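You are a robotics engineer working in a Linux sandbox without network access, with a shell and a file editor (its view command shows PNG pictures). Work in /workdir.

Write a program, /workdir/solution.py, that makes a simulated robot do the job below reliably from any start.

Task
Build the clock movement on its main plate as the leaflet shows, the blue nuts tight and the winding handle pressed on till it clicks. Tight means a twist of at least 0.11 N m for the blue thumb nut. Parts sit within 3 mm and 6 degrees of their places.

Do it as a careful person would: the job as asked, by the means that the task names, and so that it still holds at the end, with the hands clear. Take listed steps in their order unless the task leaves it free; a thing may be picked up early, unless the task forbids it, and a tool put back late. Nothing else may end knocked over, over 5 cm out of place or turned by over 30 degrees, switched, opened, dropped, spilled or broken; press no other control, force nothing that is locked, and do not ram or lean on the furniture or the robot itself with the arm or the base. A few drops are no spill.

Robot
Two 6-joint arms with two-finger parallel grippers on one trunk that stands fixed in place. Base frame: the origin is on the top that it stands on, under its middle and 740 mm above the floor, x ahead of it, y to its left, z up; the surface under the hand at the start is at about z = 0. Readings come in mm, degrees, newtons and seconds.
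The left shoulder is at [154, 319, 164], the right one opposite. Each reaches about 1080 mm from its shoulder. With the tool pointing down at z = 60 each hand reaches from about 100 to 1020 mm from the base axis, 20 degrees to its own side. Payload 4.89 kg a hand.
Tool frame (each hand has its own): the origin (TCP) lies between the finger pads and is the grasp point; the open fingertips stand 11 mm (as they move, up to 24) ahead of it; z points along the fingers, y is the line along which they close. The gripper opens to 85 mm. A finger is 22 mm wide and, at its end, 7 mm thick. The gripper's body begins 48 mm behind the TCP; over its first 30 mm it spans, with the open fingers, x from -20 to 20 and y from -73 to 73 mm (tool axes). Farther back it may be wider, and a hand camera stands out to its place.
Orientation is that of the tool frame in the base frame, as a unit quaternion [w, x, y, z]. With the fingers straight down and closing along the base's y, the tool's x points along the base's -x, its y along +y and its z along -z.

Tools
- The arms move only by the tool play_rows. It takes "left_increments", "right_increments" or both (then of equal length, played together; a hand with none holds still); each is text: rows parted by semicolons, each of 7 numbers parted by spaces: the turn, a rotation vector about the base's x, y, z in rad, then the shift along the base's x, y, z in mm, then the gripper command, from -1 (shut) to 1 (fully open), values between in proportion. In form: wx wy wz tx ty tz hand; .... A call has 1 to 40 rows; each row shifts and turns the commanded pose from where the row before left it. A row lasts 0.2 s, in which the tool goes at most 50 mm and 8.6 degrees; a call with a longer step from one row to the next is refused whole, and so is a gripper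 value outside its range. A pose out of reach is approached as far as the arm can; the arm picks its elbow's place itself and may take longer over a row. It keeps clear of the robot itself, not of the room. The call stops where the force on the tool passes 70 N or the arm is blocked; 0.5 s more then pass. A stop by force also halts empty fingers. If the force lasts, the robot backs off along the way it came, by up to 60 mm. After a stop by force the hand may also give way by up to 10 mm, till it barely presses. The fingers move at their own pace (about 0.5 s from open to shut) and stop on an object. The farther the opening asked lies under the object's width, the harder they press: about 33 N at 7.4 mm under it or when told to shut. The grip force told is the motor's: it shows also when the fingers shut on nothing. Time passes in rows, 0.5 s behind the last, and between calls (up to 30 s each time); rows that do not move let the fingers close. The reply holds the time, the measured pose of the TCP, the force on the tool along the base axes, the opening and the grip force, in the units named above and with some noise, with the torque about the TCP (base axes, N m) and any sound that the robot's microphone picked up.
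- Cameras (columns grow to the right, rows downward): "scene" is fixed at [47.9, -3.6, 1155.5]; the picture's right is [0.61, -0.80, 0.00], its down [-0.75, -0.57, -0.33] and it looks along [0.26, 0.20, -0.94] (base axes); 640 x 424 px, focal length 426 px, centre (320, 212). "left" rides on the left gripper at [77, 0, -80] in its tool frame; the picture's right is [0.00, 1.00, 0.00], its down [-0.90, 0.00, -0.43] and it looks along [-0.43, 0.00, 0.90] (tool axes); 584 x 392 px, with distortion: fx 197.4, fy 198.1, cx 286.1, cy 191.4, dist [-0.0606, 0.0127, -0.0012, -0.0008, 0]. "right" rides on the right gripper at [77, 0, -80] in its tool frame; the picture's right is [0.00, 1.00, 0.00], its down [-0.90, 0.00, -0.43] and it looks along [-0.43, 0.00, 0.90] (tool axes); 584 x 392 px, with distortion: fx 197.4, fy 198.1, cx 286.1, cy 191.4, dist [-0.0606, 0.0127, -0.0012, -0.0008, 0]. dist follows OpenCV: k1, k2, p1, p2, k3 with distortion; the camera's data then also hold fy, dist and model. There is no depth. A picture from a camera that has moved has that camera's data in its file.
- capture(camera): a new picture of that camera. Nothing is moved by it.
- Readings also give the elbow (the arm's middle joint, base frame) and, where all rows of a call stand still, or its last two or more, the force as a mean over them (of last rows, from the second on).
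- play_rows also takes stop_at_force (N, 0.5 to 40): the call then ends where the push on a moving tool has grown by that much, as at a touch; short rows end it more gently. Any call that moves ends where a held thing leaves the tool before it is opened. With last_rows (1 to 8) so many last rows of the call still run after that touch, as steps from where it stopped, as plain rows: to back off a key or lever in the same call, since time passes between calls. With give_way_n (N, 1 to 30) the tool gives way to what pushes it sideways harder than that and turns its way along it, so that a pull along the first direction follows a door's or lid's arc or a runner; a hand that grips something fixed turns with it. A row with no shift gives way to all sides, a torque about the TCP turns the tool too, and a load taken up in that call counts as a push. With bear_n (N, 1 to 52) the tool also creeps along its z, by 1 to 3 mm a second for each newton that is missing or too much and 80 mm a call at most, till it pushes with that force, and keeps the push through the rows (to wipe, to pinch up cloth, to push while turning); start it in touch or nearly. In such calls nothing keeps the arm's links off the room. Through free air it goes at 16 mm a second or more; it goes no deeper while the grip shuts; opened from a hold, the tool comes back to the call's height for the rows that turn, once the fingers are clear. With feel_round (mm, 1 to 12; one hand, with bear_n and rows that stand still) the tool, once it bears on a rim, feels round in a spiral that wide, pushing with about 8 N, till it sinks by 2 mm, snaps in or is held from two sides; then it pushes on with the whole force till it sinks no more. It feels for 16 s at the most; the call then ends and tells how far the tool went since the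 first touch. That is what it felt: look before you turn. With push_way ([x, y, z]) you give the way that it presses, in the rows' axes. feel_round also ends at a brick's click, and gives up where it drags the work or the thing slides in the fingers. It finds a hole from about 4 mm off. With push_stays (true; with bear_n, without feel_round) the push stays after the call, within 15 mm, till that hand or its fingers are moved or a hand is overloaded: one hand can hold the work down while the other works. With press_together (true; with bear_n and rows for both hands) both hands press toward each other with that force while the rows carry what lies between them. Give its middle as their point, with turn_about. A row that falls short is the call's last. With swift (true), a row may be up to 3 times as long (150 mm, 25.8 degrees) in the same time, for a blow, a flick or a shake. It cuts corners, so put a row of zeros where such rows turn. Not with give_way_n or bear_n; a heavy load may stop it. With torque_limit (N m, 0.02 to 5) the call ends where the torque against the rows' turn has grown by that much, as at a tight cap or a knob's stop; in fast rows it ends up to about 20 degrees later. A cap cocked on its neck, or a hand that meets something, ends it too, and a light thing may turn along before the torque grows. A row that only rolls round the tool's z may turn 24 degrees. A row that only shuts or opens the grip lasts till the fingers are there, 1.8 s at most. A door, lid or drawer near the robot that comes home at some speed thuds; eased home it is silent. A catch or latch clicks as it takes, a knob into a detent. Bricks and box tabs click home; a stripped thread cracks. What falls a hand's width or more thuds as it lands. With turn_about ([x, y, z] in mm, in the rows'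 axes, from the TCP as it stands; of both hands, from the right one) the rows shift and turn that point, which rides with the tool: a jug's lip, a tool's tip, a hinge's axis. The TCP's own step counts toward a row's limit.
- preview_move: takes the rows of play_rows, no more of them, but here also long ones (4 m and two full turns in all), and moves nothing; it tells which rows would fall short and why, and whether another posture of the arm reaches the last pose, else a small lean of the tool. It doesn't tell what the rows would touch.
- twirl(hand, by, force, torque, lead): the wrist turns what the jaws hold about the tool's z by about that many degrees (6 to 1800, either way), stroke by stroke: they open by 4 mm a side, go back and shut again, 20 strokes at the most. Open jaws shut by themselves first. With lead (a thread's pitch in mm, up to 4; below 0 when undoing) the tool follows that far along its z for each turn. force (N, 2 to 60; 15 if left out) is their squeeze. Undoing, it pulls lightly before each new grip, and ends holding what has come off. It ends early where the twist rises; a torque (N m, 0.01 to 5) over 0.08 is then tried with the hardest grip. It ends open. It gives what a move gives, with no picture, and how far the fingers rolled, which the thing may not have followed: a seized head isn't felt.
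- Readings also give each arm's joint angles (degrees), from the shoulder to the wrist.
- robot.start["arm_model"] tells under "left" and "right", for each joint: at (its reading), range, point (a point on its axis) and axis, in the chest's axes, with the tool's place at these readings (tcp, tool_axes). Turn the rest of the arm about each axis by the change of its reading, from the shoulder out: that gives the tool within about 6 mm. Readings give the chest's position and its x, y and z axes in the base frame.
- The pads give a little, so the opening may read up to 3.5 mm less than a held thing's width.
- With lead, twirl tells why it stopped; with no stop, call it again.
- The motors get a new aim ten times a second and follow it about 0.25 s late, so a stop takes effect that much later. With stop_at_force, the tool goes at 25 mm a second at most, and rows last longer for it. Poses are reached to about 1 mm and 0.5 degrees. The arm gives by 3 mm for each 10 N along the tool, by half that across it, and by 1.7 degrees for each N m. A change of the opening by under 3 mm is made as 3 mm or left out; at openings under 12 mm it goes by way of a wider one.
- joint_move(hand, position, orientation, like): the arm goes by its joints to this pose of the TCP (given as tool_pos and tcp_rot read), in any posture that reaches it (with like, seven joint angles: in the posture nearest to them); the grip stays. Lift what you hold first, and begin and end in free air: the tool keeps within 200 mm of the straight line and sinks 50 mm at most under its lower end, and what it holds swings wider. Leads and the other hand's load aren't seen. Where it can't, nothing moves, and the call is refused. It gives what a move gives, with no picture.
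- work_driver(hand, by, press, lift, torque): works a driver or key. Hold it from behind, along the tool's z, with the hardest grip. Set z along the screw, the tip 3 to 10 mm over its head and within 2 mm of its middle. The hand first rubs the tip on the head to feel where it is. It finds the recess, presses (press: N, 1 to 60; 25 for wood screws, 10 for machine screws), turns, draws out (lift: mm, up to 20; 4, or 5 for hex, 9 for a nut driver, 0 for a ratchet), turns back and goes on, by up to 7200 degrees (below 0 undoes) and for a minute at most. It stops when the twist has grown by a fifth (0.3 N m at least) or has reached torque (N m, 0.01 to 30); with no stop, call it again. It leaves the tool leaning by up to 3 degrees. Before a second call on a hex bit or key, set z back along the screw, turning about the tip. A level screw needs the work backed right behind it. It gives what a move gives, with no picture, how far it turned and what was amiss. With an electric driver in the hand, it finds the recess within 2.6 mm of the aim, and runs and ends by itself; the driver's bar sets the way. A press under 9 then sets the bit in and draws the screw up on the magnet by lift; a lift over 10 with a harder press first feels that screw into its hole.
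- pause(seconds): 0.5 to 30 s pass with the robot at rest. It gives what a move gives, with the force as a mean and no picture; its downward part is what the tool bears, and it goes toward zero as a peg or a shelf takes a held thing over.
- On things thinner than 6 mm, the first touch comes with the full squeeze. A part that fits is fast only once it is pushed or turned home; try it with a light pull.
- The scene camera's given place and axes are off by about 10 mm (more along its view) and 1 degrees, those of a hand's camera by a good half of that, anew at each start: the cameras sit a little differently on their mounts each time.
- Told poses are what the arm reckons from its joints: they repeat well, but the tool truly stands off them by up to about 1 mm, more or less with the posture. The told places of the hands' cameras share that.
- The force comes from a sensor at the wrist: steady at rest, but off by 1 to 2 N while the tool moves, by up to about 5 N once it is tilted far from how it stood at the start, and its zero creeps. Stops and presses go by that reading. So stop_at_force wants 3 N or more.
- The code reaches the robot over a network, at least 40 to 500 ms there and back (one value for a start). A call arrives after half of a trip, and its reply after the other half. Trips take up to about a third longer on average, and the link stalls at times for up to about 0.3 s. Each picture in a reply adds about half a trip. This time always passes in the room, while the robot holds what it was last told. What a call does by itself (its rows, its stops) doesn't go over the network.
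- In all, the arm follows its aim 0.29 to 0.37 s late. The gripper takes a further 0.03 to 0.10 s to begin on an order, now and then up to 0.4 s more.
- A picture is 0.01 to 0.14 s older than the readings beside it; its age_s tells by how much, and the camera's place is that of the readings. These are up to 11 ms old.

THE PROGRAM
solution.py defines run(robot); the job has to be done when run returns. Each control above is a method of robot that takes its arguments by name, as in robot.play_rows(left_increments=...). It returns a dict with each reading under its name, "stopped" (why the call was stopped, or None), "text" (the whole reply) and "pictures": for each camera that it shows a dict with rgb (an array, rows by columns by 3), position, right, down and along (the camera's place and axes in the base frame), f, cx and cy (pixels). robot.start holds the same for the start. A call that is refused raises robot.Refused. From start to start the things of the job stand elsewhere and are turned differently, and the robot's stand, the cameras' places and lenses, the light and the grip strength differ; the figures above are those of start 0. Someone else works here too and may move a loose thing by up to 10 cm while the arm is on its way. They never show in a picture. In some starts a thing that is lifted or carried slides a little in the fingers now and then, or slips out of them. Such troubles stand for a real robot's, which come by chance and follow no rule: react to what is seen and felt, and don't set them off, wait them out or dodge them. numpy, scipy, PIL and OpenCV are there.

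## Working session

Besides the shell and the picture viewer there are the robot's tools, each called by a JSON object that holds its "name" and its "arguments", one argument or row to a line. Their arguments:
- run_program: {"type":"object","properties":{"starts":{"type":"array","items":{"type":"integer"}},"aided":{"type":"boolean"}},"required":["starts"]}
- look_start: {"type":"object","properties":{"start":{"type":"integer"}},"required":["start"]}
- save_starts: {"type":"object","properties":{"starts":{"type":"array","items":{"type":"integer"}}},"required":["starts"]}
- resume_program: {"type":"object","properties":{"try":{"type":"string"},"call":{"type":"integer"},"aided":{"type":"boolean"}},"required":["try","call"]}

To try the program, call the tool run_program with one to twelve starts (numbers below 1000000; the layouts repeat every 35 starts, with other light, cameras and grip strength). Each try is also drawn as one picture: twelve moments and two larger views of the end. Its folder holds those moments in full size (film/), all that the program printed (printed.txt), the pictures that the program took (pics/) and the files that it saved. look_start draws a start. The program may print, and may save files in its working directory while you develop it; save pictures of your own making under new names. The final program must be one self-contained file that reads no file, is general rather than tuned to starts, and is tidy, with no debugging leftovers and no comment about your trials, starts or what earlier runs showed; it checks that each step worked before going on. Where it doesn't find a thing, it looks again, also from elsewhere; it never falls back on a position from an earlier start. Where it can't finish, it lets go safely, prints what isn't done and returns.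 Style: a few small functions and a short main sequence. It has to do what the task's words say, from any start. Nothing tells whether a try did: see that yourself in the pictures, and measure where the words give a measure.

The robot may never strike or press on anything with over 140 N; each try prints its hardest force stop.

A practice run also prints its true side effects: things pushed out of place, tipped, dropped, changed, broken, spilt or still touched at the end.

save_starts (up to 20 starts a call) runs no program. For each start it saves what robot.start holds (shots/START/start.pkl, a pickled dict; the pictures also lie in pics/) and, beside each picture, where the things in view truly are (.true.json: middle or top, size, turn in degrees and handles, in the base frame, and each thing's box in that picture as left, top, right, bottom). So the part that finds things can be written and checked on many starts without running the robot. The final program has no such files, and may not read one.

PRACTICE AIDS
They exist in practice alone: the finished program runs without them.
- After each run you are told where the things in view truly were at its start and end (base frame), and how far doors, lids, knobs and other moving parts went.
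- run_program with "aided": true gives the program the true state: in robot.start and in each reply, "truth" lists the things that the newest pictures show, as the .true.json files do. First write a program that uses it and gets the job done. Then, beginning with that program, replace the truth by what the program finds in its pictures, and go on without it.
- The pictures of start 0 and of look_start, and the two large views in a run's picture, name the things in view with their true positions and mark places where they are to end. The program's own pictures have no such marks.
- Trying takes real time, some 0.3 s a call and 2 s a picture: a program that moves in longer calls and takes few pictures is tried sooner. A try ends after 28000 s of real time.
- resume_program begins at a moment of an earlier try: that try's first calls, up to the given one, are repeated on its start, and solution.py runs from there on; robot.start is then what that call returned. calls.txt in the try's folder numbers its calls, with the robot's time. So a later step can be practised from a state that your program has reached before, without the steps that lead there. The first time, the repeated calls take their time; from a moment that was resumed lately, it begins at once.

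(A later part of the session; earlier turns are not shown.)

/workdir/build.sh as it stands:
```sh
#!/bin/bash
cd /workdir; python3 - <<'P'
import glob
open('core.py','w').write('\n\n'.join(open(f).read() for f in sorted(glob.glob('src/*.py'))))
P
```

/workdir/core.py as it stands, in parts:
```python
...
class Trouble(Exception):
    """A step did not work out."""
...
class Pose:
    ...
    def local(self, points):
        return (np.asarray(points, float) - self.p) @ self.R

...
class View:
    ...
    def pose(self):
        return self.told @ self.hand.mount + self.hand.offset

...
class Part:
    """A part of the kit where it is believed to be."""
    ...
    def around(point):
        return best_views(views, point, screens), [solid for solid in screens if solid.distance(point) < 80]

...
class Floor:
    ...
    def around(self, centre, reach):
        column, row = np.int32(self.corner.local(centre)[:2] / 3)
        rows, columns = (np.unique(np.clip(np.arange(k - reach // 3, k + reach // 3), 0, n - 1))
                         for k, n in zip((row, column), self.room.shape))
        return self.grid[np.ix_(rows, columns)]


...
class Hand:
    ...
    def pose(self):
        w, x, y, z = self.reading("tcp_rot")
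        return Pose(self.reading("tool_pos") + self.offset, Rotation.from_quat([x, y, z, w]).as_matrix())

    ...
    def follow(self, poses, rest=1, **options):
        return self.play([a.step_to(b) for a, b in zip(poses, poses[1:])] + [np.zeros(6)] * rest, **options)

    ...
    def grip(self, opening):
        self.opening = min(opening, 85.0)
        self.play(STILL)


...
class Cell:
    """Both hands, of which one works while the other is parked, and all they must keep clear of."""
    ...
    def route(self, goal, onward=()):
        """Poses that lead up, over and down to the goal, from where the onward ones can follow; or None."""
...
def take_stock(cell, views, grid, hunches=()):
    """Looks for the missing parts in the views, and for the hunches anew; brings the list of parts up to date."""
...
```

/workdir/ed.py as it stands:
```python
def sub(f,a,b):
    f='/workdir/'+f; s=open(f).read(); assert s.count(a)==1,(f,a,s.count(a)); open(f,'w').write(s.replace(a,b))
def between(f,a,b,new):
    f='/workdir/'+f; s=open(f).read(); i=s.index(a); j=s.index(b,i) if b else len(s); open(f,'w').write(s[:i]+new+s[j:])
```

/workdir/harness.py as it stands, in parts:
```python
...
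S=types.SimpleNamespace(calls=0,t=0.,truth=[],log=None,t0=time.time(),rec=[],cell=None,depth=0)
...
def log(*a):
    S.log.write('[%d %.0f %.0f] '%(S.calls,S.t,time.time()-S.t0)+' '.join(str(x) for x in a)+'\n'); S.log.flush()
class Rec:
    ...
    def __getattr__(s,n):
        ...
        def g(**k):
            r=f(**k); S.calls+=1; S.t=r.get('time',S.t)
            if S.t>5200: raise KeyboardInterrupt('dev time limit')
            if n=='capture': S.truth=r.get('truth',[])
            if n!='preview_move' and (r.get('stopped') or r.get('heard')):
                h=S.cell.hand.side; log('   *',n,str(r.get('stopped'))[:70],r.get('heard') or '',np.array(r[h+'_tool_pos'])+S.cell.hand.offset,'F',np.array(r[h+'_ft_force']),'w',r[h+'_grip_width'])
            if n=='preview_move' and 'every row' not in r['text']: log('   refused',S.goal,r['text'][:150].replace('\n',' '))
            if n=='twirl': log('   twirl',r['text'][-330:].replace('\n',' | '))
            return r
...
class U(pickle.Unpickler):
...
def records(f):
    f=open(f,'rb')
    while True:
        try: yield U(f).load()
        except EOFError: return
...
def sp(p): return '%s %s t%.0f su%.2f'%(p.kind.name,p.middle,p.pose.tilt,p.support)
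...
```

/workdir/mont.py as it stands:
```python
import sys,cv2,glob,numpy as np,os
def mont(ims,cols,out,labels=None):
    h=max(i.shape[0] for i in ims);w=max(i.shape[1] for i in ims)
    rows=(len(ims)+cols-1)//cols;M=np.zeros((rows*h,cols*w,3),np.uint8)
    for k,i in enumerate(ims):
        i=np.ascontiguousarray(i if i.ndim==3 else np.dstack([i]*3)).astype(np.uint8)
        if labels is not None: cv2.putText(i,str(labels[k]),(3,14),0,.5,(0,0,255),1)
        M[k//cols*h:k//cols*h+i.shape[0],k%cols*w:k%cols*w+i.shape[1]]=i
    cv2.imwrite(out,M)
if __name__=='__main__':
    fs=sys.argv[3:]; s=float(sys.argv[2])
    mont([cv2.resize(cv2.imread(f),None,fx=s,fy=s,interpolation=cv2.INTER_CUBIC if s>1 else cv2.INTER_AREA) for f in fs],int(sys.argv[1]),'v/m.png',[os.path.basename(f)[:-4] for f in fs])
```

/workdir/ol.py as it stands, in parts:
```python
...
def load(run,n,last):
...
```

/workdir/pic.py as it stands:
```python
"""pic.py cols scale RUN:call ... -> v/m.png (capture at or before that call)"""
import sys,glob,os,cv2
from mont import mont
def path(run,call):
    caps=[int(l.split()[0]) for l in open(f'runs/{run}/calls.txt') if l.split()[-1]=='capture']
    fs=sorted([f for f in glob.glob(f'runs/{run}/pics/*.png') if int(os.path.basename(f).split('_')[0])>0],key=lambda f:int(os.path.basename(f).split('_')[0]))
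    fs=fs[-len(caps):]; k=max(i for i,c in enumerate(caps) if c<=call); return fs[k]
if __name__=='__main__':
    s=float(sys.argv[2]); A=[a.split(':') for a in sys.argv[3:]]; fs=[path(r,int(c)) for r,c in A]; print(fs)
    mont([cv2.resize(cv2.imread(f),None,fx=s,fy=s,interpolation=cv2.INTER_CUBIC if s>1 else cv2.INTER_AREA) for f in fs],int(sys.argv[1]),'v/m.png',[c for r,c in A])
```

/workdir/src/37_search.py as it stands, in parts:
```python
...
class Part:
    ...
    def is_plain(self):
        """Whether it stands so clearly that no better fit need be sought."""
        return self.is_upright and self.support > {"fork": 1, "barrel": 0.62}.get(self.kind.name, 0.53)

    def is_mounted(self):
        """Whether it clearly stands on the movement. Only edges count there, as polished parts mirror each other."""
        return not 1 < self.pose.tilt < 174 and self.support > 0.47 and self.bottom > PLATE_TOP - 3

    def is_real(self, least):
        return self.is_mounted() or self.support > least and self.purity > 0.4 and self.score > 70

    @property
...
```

```bash
cd /workdir; cat lg.sh; cat > lg2.sh <<'E'
#!/bin/bash
awk -v a=$2 -v b=$3 '{n=substr($1,2)+0; if(n>=a&&n<=b)print}' /workdir/runs/$1/log.txt | grep -v "   twirl" | sed -e 's/stopped in row//; s/play_rows//; s/the force on the tool changed by as mu[a-z]*/touch/' | cut -c1-220
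E
chmod +x lg2.sh; ./lg2.sh 043_start265 335 470; echo; ./lg2.sh 043_start265 740 800; echo;  ./lg2.sh 043_start258 715 800; echo; ./lg2.sh 043_start258 1010 1090
```

```text
#!/bin/bash
# lg.sh run from-step to-step
awk -v a=$2 -v b=${3:-99} '/=== step/{s=$6} s>=a&&s<=b' runs/$1/log.txt | grep -v "twirl\|slide from\|nut from" | sed 's/^\[\([0-9]*\) [0-9]* [0-9]*\]/\1/; s/play_rows stopped in row \([0-9]*\) ([a-z]* hand): the force on the tool changed by as muc*/touch r\1/; s/  */ /g; s/ miss \[\]//; s/\[ /[/g' | cut -c1-${W:-190}
[337 610 672]  slide from [274.  -93.6 134.9]
[339 618 681]    *   21 (right hand): touch  [273.7 -93.5  83.8] F [-0.7  1.1  1. ] w 39.6
[339 618 681]  slid to 0.5 over seat [273.7 -93.5  83.8]
[343 623 684]  sits True 0.49 
[343 623 684] === step 7 pillar
[352 638 695]  stock 3 [] miss ['pillar']
[352 638 695] PRINT Trying again: the pillar is not where it was thought to be.
[367 663 711]  stock 4 ['pillar [ 343.3 -134.2   27.6] t0 su0.62 '] miss []
[376 681 725]  stock 3 [] miss ['pillar']
[376 681 725] PRINT Trying again: the pillar is not where it was thought to be.
[391 706 741]  stock 4 ['pillar [ 343.5 -134.2   27.5] t0 su0.64 '] miss []
[400 725 754]  stock 3 [] miss ['pillar']
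[400 725 754] PRINT Trying again: the pillar is not where it was thought to be.
[415 750 771]  stock 4 ['pillar [ 343.3 -134.2   27.8] t0 su0.64 '] miss []
[424 768 785]  stock 3 [] miss ['pillar']
[424 768 785] PRINT Trying again: the pillar is not where it was thought to be.
[439 794 802]  stock 4 ['pillar [ 343.5 -134.    27.6] t0 su0.64 '] miss []
[448 813 815]  stock 3 ['pillar [ 343.6 -134.3   27.7] t0 su0.64 '] miss []
[450 813 816]  plan right seat c1.1 w11.7/21.7 s0/0 tip [ 0.  0. 33.]
[456 827 825]  took pillar [ 343.6 -134.2   27.6] t0 su0.64  w 12.4
[460 833 831]  hold [-1.8  0.4 -0. ] [ 0. -0. -0.] w 12.4 su 0.59 
[465 841 838]  slide from [250.8  54.2 145.6]
[467 850 847]    *   24 (right hand): touch  [251.9  54.4  83.2] F [0.5 0.1 1. ] w 12.4
[467 850 847]  slid to -0.1 over seat [251.9  54.4  83.2]

[743 1338 1263]  stock 3 ['nut [174.9   3.4   7.3] t0 su0.78 '] miss []
[745 1338 1264]  plan left seat c1.5 w17.5/27.5 s0/0 tip [0.  0.  1.8]
[756 1361 1277] PRINT Trying again: the grip on the nut missed.
[768 1380 1291]  stock 3 ['nut [193.1  50.8   6.6] t0 su0.82 '] miss []
[768 1380 1291] PRINT Trying again: the nut is not where it was thought to be.
[780 1404 1308]  stock 3 ['nut [193.   50.6   7.4] t0 su0.80 '] miss []
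[782 1404 1309]  plan left seat c1.6 w17.5/27.5 s0/0 tip [0.  0.  1.8]
[788 1418 1318]  took nut [192.9  50.6   7.1] t0 su0.80  w 17.6
[792 1422 1323]  hold [-0.1  0.1  0. ] [0. 0. 0.] w 17.6 su 0.66 
[794 1427 1328]    *   11 (left hand): touch  [250.9  55.9 105.6] F [-0.1  0.2  0.7] w 17.2
[795 1428 1330]    *   4 (left hand): touch  [250.9  55.9 105.6] F [-0.6  0.7  1. ] w 17.2
[795 1428 1330]  nut from [250.9  55.9 105.6]
[798 1580 1494]    * twirl the twist at the wrist rose to the torque asked for  [250.9  56.   98.5] F [0.3 1.1 0. ] w 26.4
[798 1580 1494]  nut to [250.9  56.   98.5]

[721 1543 1535]  stock 3 ['nut [514.1  71.3   6.7] t0 su0.77 '] miss []
[723 1543 1536]  plan left seat c4.9 w17.5/27.5 s0/0 tip [0.  0.  8.8]
[733 1564 1549]  took nut [514.1  71.3   6.8] t0 su0.77  w 18.2
[737 1570 1555]  hold [0.4 0.9 0. ] [-0.  0.  0.] w 18.2 su 0.66 
[740 1576 1561]    *   10 (left hand): touch  [342.6   5.8 113.6] F [0.4 0.  1.2] w 18.2
[741 1578 1562]    *   2 (left hand): touch  [342.5   5.4 115.5] F [-0.1  0.6  5.3] w 0.0
[742 1579 1564]  nut from [342.5   5.4 115.5]
[743 1582 1566]    * twirl the jaws are shut, and hold nothing  [342.5   5.4 115.5] F [ 0.7 -0.2  1. ] w 0.0
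[743 1582 1566] PRINT Trying again: the nut did not come tight.
[755 1599 1581]  stock 3 ['nut [342.5   6.4  85.4] t0 su0.81 '] miss []
[764 1620 1597]  stock 3 ['nut [342.6   6.5  85. ] t0 su0.78 '] miss []
[766 1620 1599]  plan left seat c1.7 w17.5/27.5 s0/0 tip [0.  0.  1.8]
[772 1635 1607]  took nut [342.6   6.5  85.1] t0 su0.78  w 18.2
[772 1635 1607]  nut from [342.5   5.9 105.1]
[775 1783 1731]    * twirl the twist at the wrist rose to the torque asked for  [341.8   6.1  99.9] F [-0.2 -0.2 -0.5] w 27.7
[775 1783 1731]  nut to [341.8   6.1  99.9]
[779 1788 1736]  sits True 0.66 
[779 1788 1736] === step 15 nut
[788 1804 1748]  stock 3 ['nut [ 409.5 -163.7    6.7] t0 su0.80 '] miss []
[790 1804 1749]  plan left seat c1.3 w17.5/27.5 s0/0 tip [0.  0.  3.8]
[800 1827 1763]  took nut [ 409.5 -163.7    6.8] t0 su0.80  w 17.2

[1010 2520 2397]  took handle [ 348.8 -239.4   25.7] t0 su0.58  w 2.6
[1014 2527 2403]  hold [0.8 0.5 0. ] [-0.   0.   0.1] w 2.6 su 0.61 
[1019 2535 2409]  slide from [284.1  27.5 137.3]
[1020 2538 2411]    *   10 (left hand): touch  [284.3  27.5 130.6] F [-0.2  0.   1.6] w 2.6
[1021 2545 2417]    *   3 (left hand): it sank and bears again, or is held from  [283.5  28.5 130.4] F [ 0.6 -0.9  2.7] w 2.6
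[1022 2547 2419]    *   4 (left hand): touch  [283.6  28.6 130.5] F [ 0.1 -0.4  1.7] w 2.6
[1026 2569 2441]    *   4 (left hand): touch  [284.3  29.7 130.3] F [-1.6 -1.   1.2] w 2.6
[1032 2594 2468]  hold [0.9 0.4 0. ] [0.  0.  0.2] w 2.6 su 0.59 
[1038 2606 2479]    *   12 (left hand): touch  [ 348.3 -242.1   51.2] F [ 0.7 -0.1  1.8] w 2.6
[1039 2608 2481]    *   4 (left hand): touch  [ 348.3 -242.1   51.2] F [ 0.7 -0.1  1.6] w 2.6
[1042 2613 2485]  put down handle [ 348.2 -240.    27.4] t0 su0.00
[1042 2613 2485] PRINT Trying again: the handle would not go on its pin.
[1054 2632 2496]  stock 3 ['handle [ 348.2 -240.3   25.8] t0 su0.59 '] miss []
[1056 2632 2497]  plan left seat c1.6 w3.0/13.0 s0/0 tip [ 0.   0.  16.7]
[1062 2648 2505]  took handle [ 348.2 -240.3   25.8] t0 su0.59  w 2.6
[1066 2654 2511]  hold [-0.1  0.4 -0. ] [0.  0.  0.1] w 2.6 su 0.63 
[1070 2661 2517]  slide from [283.9  28.7 137.3]
[1072 2667 2521]    *   5 (left hand): touch  [284.4  28.4 128.4] F [-0.2 -0.2  1.8] w 2.6
[1072 2667 2521]  slid to 1.2 over seat [284.4  28.4 128.4]
[1079 2678 2531]    *  None snap [284.3  28.  127.2] F [-4.6  1.3 24.5] w 2.6
[1087 2689 2541]  sits True 0.57 
[1087 2689 2541] PRINT The movement is built.
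```

```bash
cd /workdir; export OMP_NUM_THREADS=1 OPENBLAS_NUM_THREADS=1; cat > t20.py <<'E'
import sys; sys.path.insert(0,'/workdir')
from harness import *
import harness
run=sys.argv[1]; calls=[int(a) for a in sys.argv[2:]]
u=U(open(f'runs/{run}/ck7.pkl','rb')); cell=u.load()
for r in records(f'runs/{run}/rec.pkl'):
    if r['tag']=='stock' and r['call'] in calls:
        views=r['views']; print(r['call'],[(k.name,p.p) for k,p in r['doubted']],[(k.name,p.p) for k,p in r['found']])
        cell.parts=[Part(k,p) for k,p in r['parts']]; cell.built=[Part(k,p) for k,p in r['built']]
        H=[Part(k,p) for k,p in r['doubted']]
        j=Part.is_real
        def isr(s,l):
            print('  ',sp(s),'pur %.2f score %.0f'%(s.purity,s.score),len(s.views)); return j(s,l)
        Part.is_real=isr
        take_stock(cell,views,cell.floor.around(r['centre'],150),H); Part.is_real=j
E
python3 t20.py 043_start265 352 367 376 448; ls runs/043_start265/pics | awk -F_ '$1>=344 && $1<=353' | grep png
```

```text
352 [('pillar', array([ 343.3, -134.3,    6.2]))] []
   pillar [ 343.4 -134.2   27.6] t0 su0.58 pur 0.38 score 97 3
   pillar [ 343.4 -134.2   27.6] t0 su0.58 pur 0.38 score 97 3
   pillar [ 343.4 -134.2   27.6] t0 su0.58 pur 0.38 score 97 3
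   pillar [ 343.4 -134.2   27.6] t0 su0.58 pur 0.38 score 97 3
367 [] [('pillar', array([ 343.3, -134.2,    5.6]))]
   pillar [ 343.3 -134.2   27.6] t0 su0.62 pur 0.81 score 231 4
376 [('pillar', array([ 343.3, -134.2,    5.6]))] []
   pillar [ 343.5 -134.2   27.6] t0 su0.56 pur 0.39 score 101 3
   pillar [ 343.5 -134.2   27.6] t0 su0.56 pur 0.39 score 101 3
   pillar [ 343.5 -134.2   27.6] t0 su0.56 pur 0.39 score 101 3
   pillar [ 343.5 -134.2   27.6] t0 su0.56 pur 0.39 score 101 3
448 [('pillar', array([ 343.5, -134. ,    5.6]))] [('pillar', array([ 343.6, -134.3,    5.7]))]
   pillar [ 343.6 -134.3   27.7] t0 su0.64 pur 0.42 score 106 3
346_right.png
349_right.png
352_right.png
```

```bash
cd /workdir; python3 pic.py 3 1 043_start265:346 043_start265:349 043_start265:352; cat src/35_vision.py | sed -n 1,140p
```

```text
['runs/043_start265/pics/387_right.png', 'runs/043_start265/pics/390_right.png', 'runs/043_start265/pics/393_right.png']
# ---------------------------------------------------------------- seeing

# Each material's shades: their weight, and mean and spread of log(R/G), log(B/G) and log(G / the bench's G).
SHADES = [(MAT, 1.5, (-0.185, -0.21, -0.1), (0.02, 0.025, 0.3)),
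          (WOOD, 1.0, (0.2, -0.33, 0.05), (0.02, 0.03, 0.2)),
          (WOOD, 0.3, (0.28, -0.45, -0.3), (0.03, 0.045, 0.25)),
          (WOOD, 0.15, (0.08, -0.29, 0.15), (0.07, 0.03, 0.2)),
          (WOOD, 0.15, (0.16, -0.4, -0.6), (0.12, 0.09, 0.3)),
          (BRASS, 0.35, (0.2, -0.69, -0.1), (0.03, 0.06, 0.25)),
          (BRASS, 0.15, (0.41, -1.17, -0.5), (0.04, 0.12, 0.35)),
          (BRASS, 0.45, (0.19, -0.86, -0.5), (0.1, 0.16, 0.3)),
          (BRASS, 0.07, (0.05, -0.36, 0.3), (0.05, 0.18, 0.2)),
          (COPPER, 0.6, (0.38, -0.5, -0.35), (0.05, 0.06, 0.3)),
          (COPPER, 0.3, (0.24, -0.36, -0.2), (0.08, 0.07, 0.3)),
          (COPPER, 0.1, (0.02, -0.12, 0.4), (0.03, 0.09, 0.15)),
          (STEEL, 0.5, (0, -0.02, -0.1), (0.025, 0.03, 0.5)),
          (STEEL, 0.5, (0.08, -0.22, -0.6), (0.13, 0.14, 0.35)),
          (BLUE, 0.5, (-0.47, 0.57, -0.9), (0.07, 0.06, 0.45)),
          (BLUE, 0.5, (-0.22, 0.33, -0.9), (0.17, 0.17, 0.45))]


class View:
    """A hand camera's picture. The hand's mount corrects the camera's told place."""

    def __init__(self, picture, hand):
        self.hand, self.fingers = hand, placed(gripper(hand.width)[:-2], hand.pose + -hand.offset)
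        axes = np.array([picture["right"], picture["down"], picture["along"]], float).T
        self.told = Pose(picture["position"], Rotation.from_matrix(axes).as_matrix())
        self.focal = np.array([picture["f"], picture.get("fy", picture["f"])])
        self.centre = np.array([picture["cx"], picture["cy"]])
        self.lens = np.array(picture.get("dist", np.zeros(5)), float)
        self.rgb = np.array(picture["rgb"], np.uint8)
        self.size = np.array(self.rgb.shape[1::-1])

    @property
    def pose(self):
        return self.told @ self.hand.mount + self.hand.offset

    def project(self, points):
        q = self.pose.local(points)
        depth = np.maximum(q[..., 2], 1e-3)
        x, y = np.clip(q[..., 0] / depth, -2, 2), np.clip(q[..., 1] / depth, -2, 2)
        k1, k2, p1, p2, k3 = self.lens
        r2 = x * x + y * y
        gain = 1 + r2 * (k1 + r2 * (k2 + r2 * k3))
        bent = [x * gain + 2 * p1 * x * y + p2 * (r2 + 2 * x * x), y * gain + 2 * p2 * x * y + p1 * (r2 + 2 * y * y)]
        return np.stack(bent, -1) * self.focal + self.centre

    def rays(self, pixels):
        matrix = np.r_[np.c_[np.diag(self.focal), self.centre], [[0, 0, 1]]]
        flat = cv2.undistortPointsIter(np.reshape(pixels, (-1, 1, 2)).astype(float), matrix, self.lens, None, None,
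                                       (cv2.TERM_CRITERIA_COUNT, 12, 0))[:, 0]
        return (np.c_[flat, np.ones(len(flat))] @ self.pose.R.T).reshape(*np.shape(pixels)[:-1], 3)

    def holds(self, pixels, border=3):
        return ((pixels > border) & (pixels < self.size - 1 - border)).all(-1)

    @property
    def own_hand(self):
        return placed(self.fingers, Pose(self.hand.offset))

    def finger_mask(self):
        return np.uint8(self.silhouette(self.own_hand, 3))

    def slopes(self):
        """Gradients of brightness and of two colour differences, in hundredths."""
        mix = np.array([[0.33, 0.34, 0.33], [0.9, -0.9, 0], [0.45, 0.45, -0.9]], np.float32)
        image = cv2.GaussianBlur(np.float32(self.rgb) ** 0.7 @ mix.T, (0, 0), 0.6)
        return [np.int16(cv2.Scharr(image, -1, *order, scale=100 / 32)) for order in ((1, 0), (0, 1))]

    def contrast(self, pixels, normals):
        dx, dy = (sample(slope, pixels, cv2.INTER_CUBIC) / 100 for slope in self.slopes)
        return np.linalg.norm(dx * normals[..., :1] + dy * normals[..., 1:], axis=-1)

    def chances(self):
        """The chance of each material at each pixel, in percent. The bench shows the camera's tint and exposure."""
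        r, g, b = cv2.split(np.log(cv2.GaussianBlur(np.float32(self.rgb), (0, 0), 0.6) + 4))
        shades = np.dstack([r - g, b - g, g])
        errors = np.vstack([shades[g > 4] - np.float32(mean) for _, _, mean, _ in SHADES[:2]])
        errors = errors[np.abs(errors[:, :2]).max(1) < 0.1]
        shades = cv2.split(shades - (np.median(errors, axis=0) if len(errors) > 500 else np.float32([0, 0, 5])))
        density = np.full((6, *g.shape), 0.005, np.float32)
        for material, weight, mean, spread in SHADES:
            off = sum(np.square((shade - m) / s) for shade, m, s in zip(shades, mean, spread))
            density[material] += (1 + off / 8) ** -5.5 * float(weight / 14.4 / np.prod(spread))
        wood, mat = (cv2.blur(share, (41, 41)) for share in density[WOOD:] / density.sum(0))
        density[WOOD] *= np.clip(2.5 * wood / (wood + mat + 1e-3), 0.3, 1) ** 3
        return np.uint8(np.dstack(100.5 * density / density.sum(0)))

    def evidence(self):
        """Log odds, in hundredths, for each material of the kit against the bench, where nothing explains it yet."""
        chances = np.float32(self.chances)
        return np.int16(100 * np.log((chances[..., :WOOD] + 10) / (chances[..., WOOD:].sum(-1, keepdims=True) + 10)))

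    def dark_marks(self):
        """By what share each pixel is darker than its close surroundings."""
        red = np.float32(self.rgb[..., 0])
        return cv2.GaussianBlur(1 - red / (cv2.morphologyEx(red, cv2.MORPH_CLOSE, np.ones((9, 9))) + 1), (0, 0), 0.8)

    def silhouette(self, solids, grow):
        """The pixels that the solids cover, holes filled."""
        mask = np.zeros(self.rgb.shape[:2], np.uint8)
        for solid in solids:
            points = Solid(solid.pose, solid.half + grow, None, solid.is_round).skin(max(8, solid.half.max() / 8))
            seen = self.pose.local(points)
            points = points[(np.abs(seen[:, :2]) < (2.2, 1.6) * seen[:, 2:]).all(1)]
            if len(points):
                cv2.fillConvexPoly(mask, cv2.convexHull(np.int32(self.project(points).round())), 1)
        return mask > 0

    def explain(self, solids, grow=1.5):
        """Takes away the evidence that known things account for."""
        self.evidence[self.silhouette(solids, grow)] = 0

    def explain_grey(self, solids):
        """Lets grey count as background where these solids are, so that parts still show against them."""
        mask = self.silhouette(solids, 2)
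        self.evidence[mask] -= np.maximum(self.evidence[mask][:, [STEEL]], 0)


def sample(image, pixels, how=cv2.INTER_LINEAR):
    """The image at a 2-D array of pixel places."""
    return cv2.remap(image, np.float32(pixels), None, how)


def visible_edges(view, solids, screens=(), spacing=1.5):
    """Edge points of the solids that show in the view, with their pixels and normals in the picture."""
    eye = view.pose.p
    outlines = [solid.outline(eye, spacing) for solid in solids]
    points, tangents = (np.vstack(column) for column in zip(*outlines))
    owner = np.concatenate([np.full(len(own), i) for i, (own, _) in enumerate(outlines)])
    colour = np.array([solid.colour for solid in solids])[owner]
    pixels = view.project(points)
    shown = view.holds(pixels)
    for i, solid in enumerate(solids):
        shown &= solid.entry(eye, points - eye, -0.15) > 1
```

View /workdir/v/m.png

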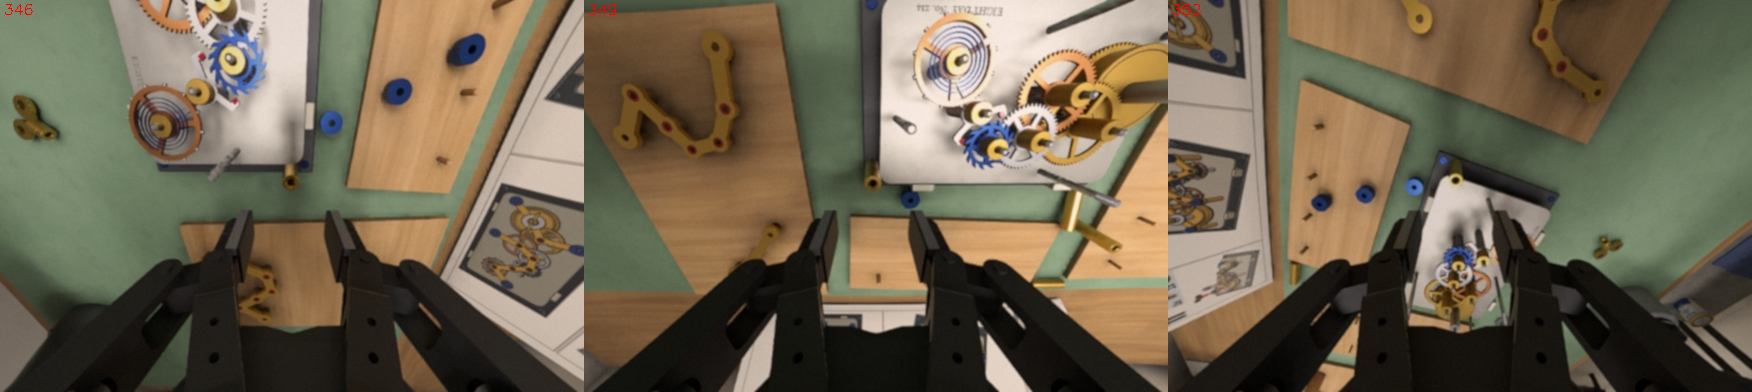

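```bash
cd /workdir; export OMP_NUM_THREADS=1 OPENBLAS_NUM_THREADS=1; cat > e1.py <<'E'
from ed import *
sub('src/37_search.py','''        return self.is_mounted() or self.support > least and self.purity > 0.4 and self.score > 70
''','''        colour = min(self.purity / 0.4, self.score / 70)
        return self.is_mounted() or self.support > least and colour > (0.6 if self.is_plain() else 1)
''')
E
python3 e1.py; ./build.sh; cat det.py; nproc
```

```text
"""offline: stock-taking on survey data -> v/cell{n}.pkl"""
from sv import *
from fake import Fake
import time,sys,collections
def mkcell(d):
    cell=Cell(Fake(d.start)); cell.set_plate(d.plate); return cell
def one(n):
    d=load(n); t=time.time(); cell=mkcell(d); V=[v for v in d.views if v.tag in('cal','survey')]
    cell.floor=Floor(cell.plate,V); lf=cell.floor.leaflet=spot_leaflet(cell.plate,V); cell.furniture[-1]=easel(lf,215); F=take_stock(cell,V,cell.floor.grid); out=[]
    cell.floor.pegs=[peg for peg in cell.floor.pegs if all(distance(part.solids, peg.pose.p + 5 * UP) > 12 for part in cell.parts)]
    miss=[k.name for k in missing(cell)]; used=set(); S=hot_spots(V,cell.floor.grid) if miss else []
    for k,tt in things(d):
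        c=np.array(tt['centre']); P=[p for p in F if p.kind.name==k]
        p=min(P,key=lambda p:np.linalg.norm(p.middle-c),default=None)
        if p is None or np.linalg.norm(p.middle-c)>25:
            out.append('%s@%d,%d rank %s'%(k,*c[:2],[i for i,s in enumerate(S) if np.linalg.norm((s-c)[:2])<25][:1])); continue
        e=np.linalg.norm(p.middle-c if k!='fork' else p.pose((-4.6,0,21))-c); tl=p.pose.tilt; used.add(id(p))
        if e>(3.5 if k not in HOLES else 9) or abs(tl-tt['tilt'])>6: out.append('%s@%d,%d e%.1f t%d/%d su%.2f'%(k,*c[:2],e,tl,tt['tilt'],p.support))
    ex=['%s t%d %.2f'%(p.kind.name,p.pose.tilt,p.support) for p in F if id(p) not in used and (not p.is_upright or p.support<.5)]
    pickle.dump((d.plate,cell.floor,[(p.kind.name,p.pose) for p in F]),open(f'v/cell{n}.pkl','wb'))
    return str(cell.plate.local(lf.p).round())+'%.1f '%np.degrees(cell.plate.step_to(lf)[5])+'%d %ds pegs %d MISS %s BAD %s X %s'%(n,time.time()-t,len(cell.floor.pegs),miss,out,ex)
if __name__=='__main__':
    for r in pool(one,[int(a) for a in sys.argv[1:]] or range(35)): print(r,flush=True)
1
```

```bash
cd /workdir; export OMP_NUM_THREADS=1 OPENBLAS_NUM_THREADS=1; time python3 det.py > v/det_new.txt 2>&1; cut -d']' -f2- v/det_new.txt | grep -v "MISS \[\] BAD \[\] X \[\]" | cut -c1-200; wc -l v/det_new.txt
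```

```text
Still running in the background as job /tmp/bash_jobs.1000/b611f12ac501 (pid 896).
```

```bash
cd /workdir; cat /tmp/bash_jobs.1000/b611f12ac501/rc 2>/dev/null; cut -d']' -f2- v/det_new.txt | grep -v "MISS \[\] BAD \[\] X \[\]" | cut -c1-200; wc -l v/det_new.txt
```

```text
0
1.5 1 61s pegs 21 MISS [] BAD [] X ['handle t102 0.59']
2.0 2 36s pegs 12 MISS [] BAD [] X ['handle t101 0.60']
0.0 3 34s pegs 12 MISS [] BAD [] X ['handle t102 0.57']
1.0 5 88s pegs 12 MISS [] BAD [] X ['nut t88 0.61', 'handle t102 0.47']
0.5 6 41s pegs 12 MISS [] BAD [] X ['handle t101 0.58', 'nut t88 0.61']
-1.5 7 44s pegs 9 MISS [] BAD [] X ['handle t100 0.63']
0.5 9 50s pegs 11 MISS [] BAD [] X ['handle t102 0.62', 'nut t90 0.61']
1.0 10 41s pegs 10 MISS [] BAD [] X ['handle t98 0.53']
-0.5 11 45s pegs 9 MISS [] BAD [] X ['handle t80 0.59']
-1.0 12 37s pegs 11 MISS [] BAD [] X ['handle t101 0.62']
1.0 13 38s pegs 10 MISS [] BAD [] X ['handle t102 0.56']
0.5 15 50s pegs 11 MISS [] BAD [] X ['handle t82 0.56', 'nut t90 0.57']
1.5 16 48s pegs 12 MISS [] BAD [] X ['handle t117 0.63']
0.0 17 39s pegs 12 MISS [] BAD [] X ['handle t87 0.63']
0.5 18 41s pegs 11 MISS [] BAD [] X ['handle t108 0.56', 'nut t17 0.70']
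1.0 19 49s pegs 9 MISS [] BAD [] X ['handle t83 0.64']
0.5 20 39s pegs 13 MISS [] BAD [] X ['handle t101 0.62']
0.5 21 52s pegs 10 MISS [] BAD [] X ['handle t102 0.58']
-1.0 22 40s pegs 12 MISS [] BAD [] X ['handle t102 0.61']
0.0 23 42s pegs 12 MISS [] BAD [] X ['handle t102 0.46']
-0.5 24 38s pegs 10 MISS [] BAD [] X ['handle t118 0.61']
0.0 26 38s pegs 10 MISS [] BAD [] X ['handle t102 0.59']
1.0 27 45s pegs 11 MISS [] BAD [] X ['handle t79 0.58']
2.0 28 47s pegs 10 MISS [] BAD [] X ['handle t101 0.66', 'nut t170 0.59']
0.5 29 40s pegs 13 MISS [] BAD [] X ['handle t101 0.58']
-1.0 30 35s pegs 11 MISS [] BAD [] X ['handle t101 0.59']
0.0 31 47s pegs 13 MISS [] BAD [] X ['handle t86 0.45']
1.0 32 56s pegs 11 MISS [] BAD [] X ['handle t102 0.63']
0.0 33 53s pegs 10 MISS [] BAD [] X ['handle t117 0.57']
1.0 34 51s pegs 11 MISS ['third'] BAD ['third@284,93 rank [0]'] X ['handle t91 0.60', 'nut t89 0.64']
35 v/det_new.txt
```

```bash
cd /workdir; python3 - <<'E'
import glob,re,numpy as np
n=0;runs=0
for f in sorted(glob.glob('runs/0*/log.txt')):
    L=open(f).read().splitlines(); pl=None; step=''
    took=sum(' took ' in l for l in L); n+=took
    for l in L:
        m=re.search(r'survey \[([^\]]*)\]',l)
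        if m: pl=np.array(m.group(1).split(),float); runs+=1
        if '=== step' in l: step=l.split('step')[1]
        if pl is not None and ('held thing left' in l and '*' in l):
            m=re.findall(r'\[([-\d. ]+)\]',l); p=np.array(m[1].split(),float); d=p-pl
            print(f[5:17],step,l.split('row')[2][:3] if l.count('row')>1 else '',d.round(),'OVER' if abs(d[0])<80 and abs(d[1])<120 else '')
print(n,runs)
E
```

```text
024_start25/  10 pillar  2  [218. -35.  39.] 
024_start25/  10 pillar  20 [ 167. -318.  170.] 
024_start25/  12 train bridge  4  [-139. -250.   65.] 
024_start25/  13 nut  8  [ 172. -242.  170.] 
025_start25/  5 pillar  5  [ 156. -380.   78.] 
025_start62/  18 centre  10 [-142.  -72.   76.] 
025_start63/  4 pillar  10 [ 184. -361.   82.] 
028_start25/  3 fourth  7  [ 62.  65. 152.] OVER
028_start25/  10 pillar  2  [218. -36.  39.] 
028_start25/  18 handle  5  [137. 249.  74.] 
031_start10/  3 fourth  6  [124. 246.  86.] 
031_start10/  18 handle  8  [149. 140.  55.] 
031_start10/  18 handle  4  [  76. -279.   73.] 
031_start30/  0 barrel  5  [-11. 168. 100.] 
031_start30/  5 fork  4  [219. 289.  91.] 
031_start31/  12 train bridge  8  [-21. -69. 117.] OVER
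032_start211  18 handle  4  [  80. -217.   74.] 
032_start239  2 third  4  [-189. -112.   78.] 
032_start240  0 barrel  7  [-10. 150. 148.] 
032_start240  11 barrel bridge  8  [ 108. -164.   61.] 
032_start240  16 nut  3  [  49. -271.   45.] 
032_start240  16 nut  1  [  66. -309.   59.] 
032_start243  6 balance  5  [-35. -38. 149.] OVER
032_start243  9 pillar  5  [119.   9.  72.] 
032_start243  15 nut  9  [ 53. -29. 121.] OVER
032_start243  16 nut  4  [161. -82.  64.] 
032_start243  16 nut  4  [154. -91.  64.] 
033_start214  3 fourth  8  [-67.  98. 151.] OVER
033_start215  10 pillar  3  [-150.  279.   36.] 
033_start216  9 pillar  4  [90. 28. 82.] 
033_start216  10 pillar  4  [ 79. 231.  90.] 
033_start221  0 barrel  4  [-219.  103.   79.] 
033_start221  3 fourth  7  [ 69.  73. 143.] OVER
033_start221  18 handle  7  [ 129. -292.   63.] 
033_start222  8 pillar  5  [ 78. 112.  82.] OVER
043_start238  0 barrel  4  [ 29. 306.  87.] 
043_start238  18 handle  4  [118. 240.  74.] 
043_start245  2 third  7  [ -62. -183.   74.] 
043_start253  3 fourth  4  [-138.  354.   81.] 
043_start253  12 train bridge  6  [-22. -97. 120.] OVER
043_start253  12 train bridge  8  [-153. -216.   52.] 
043_start253  13 nut  8  [-165. -132.   53.] 
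043_start258  16 nut  23 [  69. -252.   54.] 
043_start258  17 ratchet  8  [ 26. 122. 105.] 
1095 49
```

```bash
cd /workdir; cat >> probes.py <<'E'
_cfg=json.load(open('/workdir/dev.json')); S.drops=0; _rng=np.random.default_rng()
if _cfg.get('chaos'):
    _go3=Cell.go
    def _go4(self,goal,onward=()):
        if self.hand.holds and S.drops<_cfg.get('most',4) and len(self.built)>=_cfg.get('from',0) and _rng.random()<_cfg['chaos']:
            poses=self.route(goal,onward) or []
            over=[i for i,p in enumerate(poses) if i and (np.abs(self.plate.local(p.p)[:2])<(105,68)).all()]
            if over:
                self.hand.follow(poses[:_rng.choice(over)+1]); S.drops+=1
                log('PRINT TESTDROP',self.hand.load.kind.name,self.plate.local(self.hand.pose.p))
                self.hand.grip(self.hand.width+14); self.hand.grip(0); raise Trouble('test drop')
        return _go3(self,goal,onward)
    Cell.go=_go4
E
sed -i 's/if S.t>5200/if S.t>4000/' harness.py
echo '{"chaos":0.22,"from":2}' > dev.json
```

```text
(no output)
```

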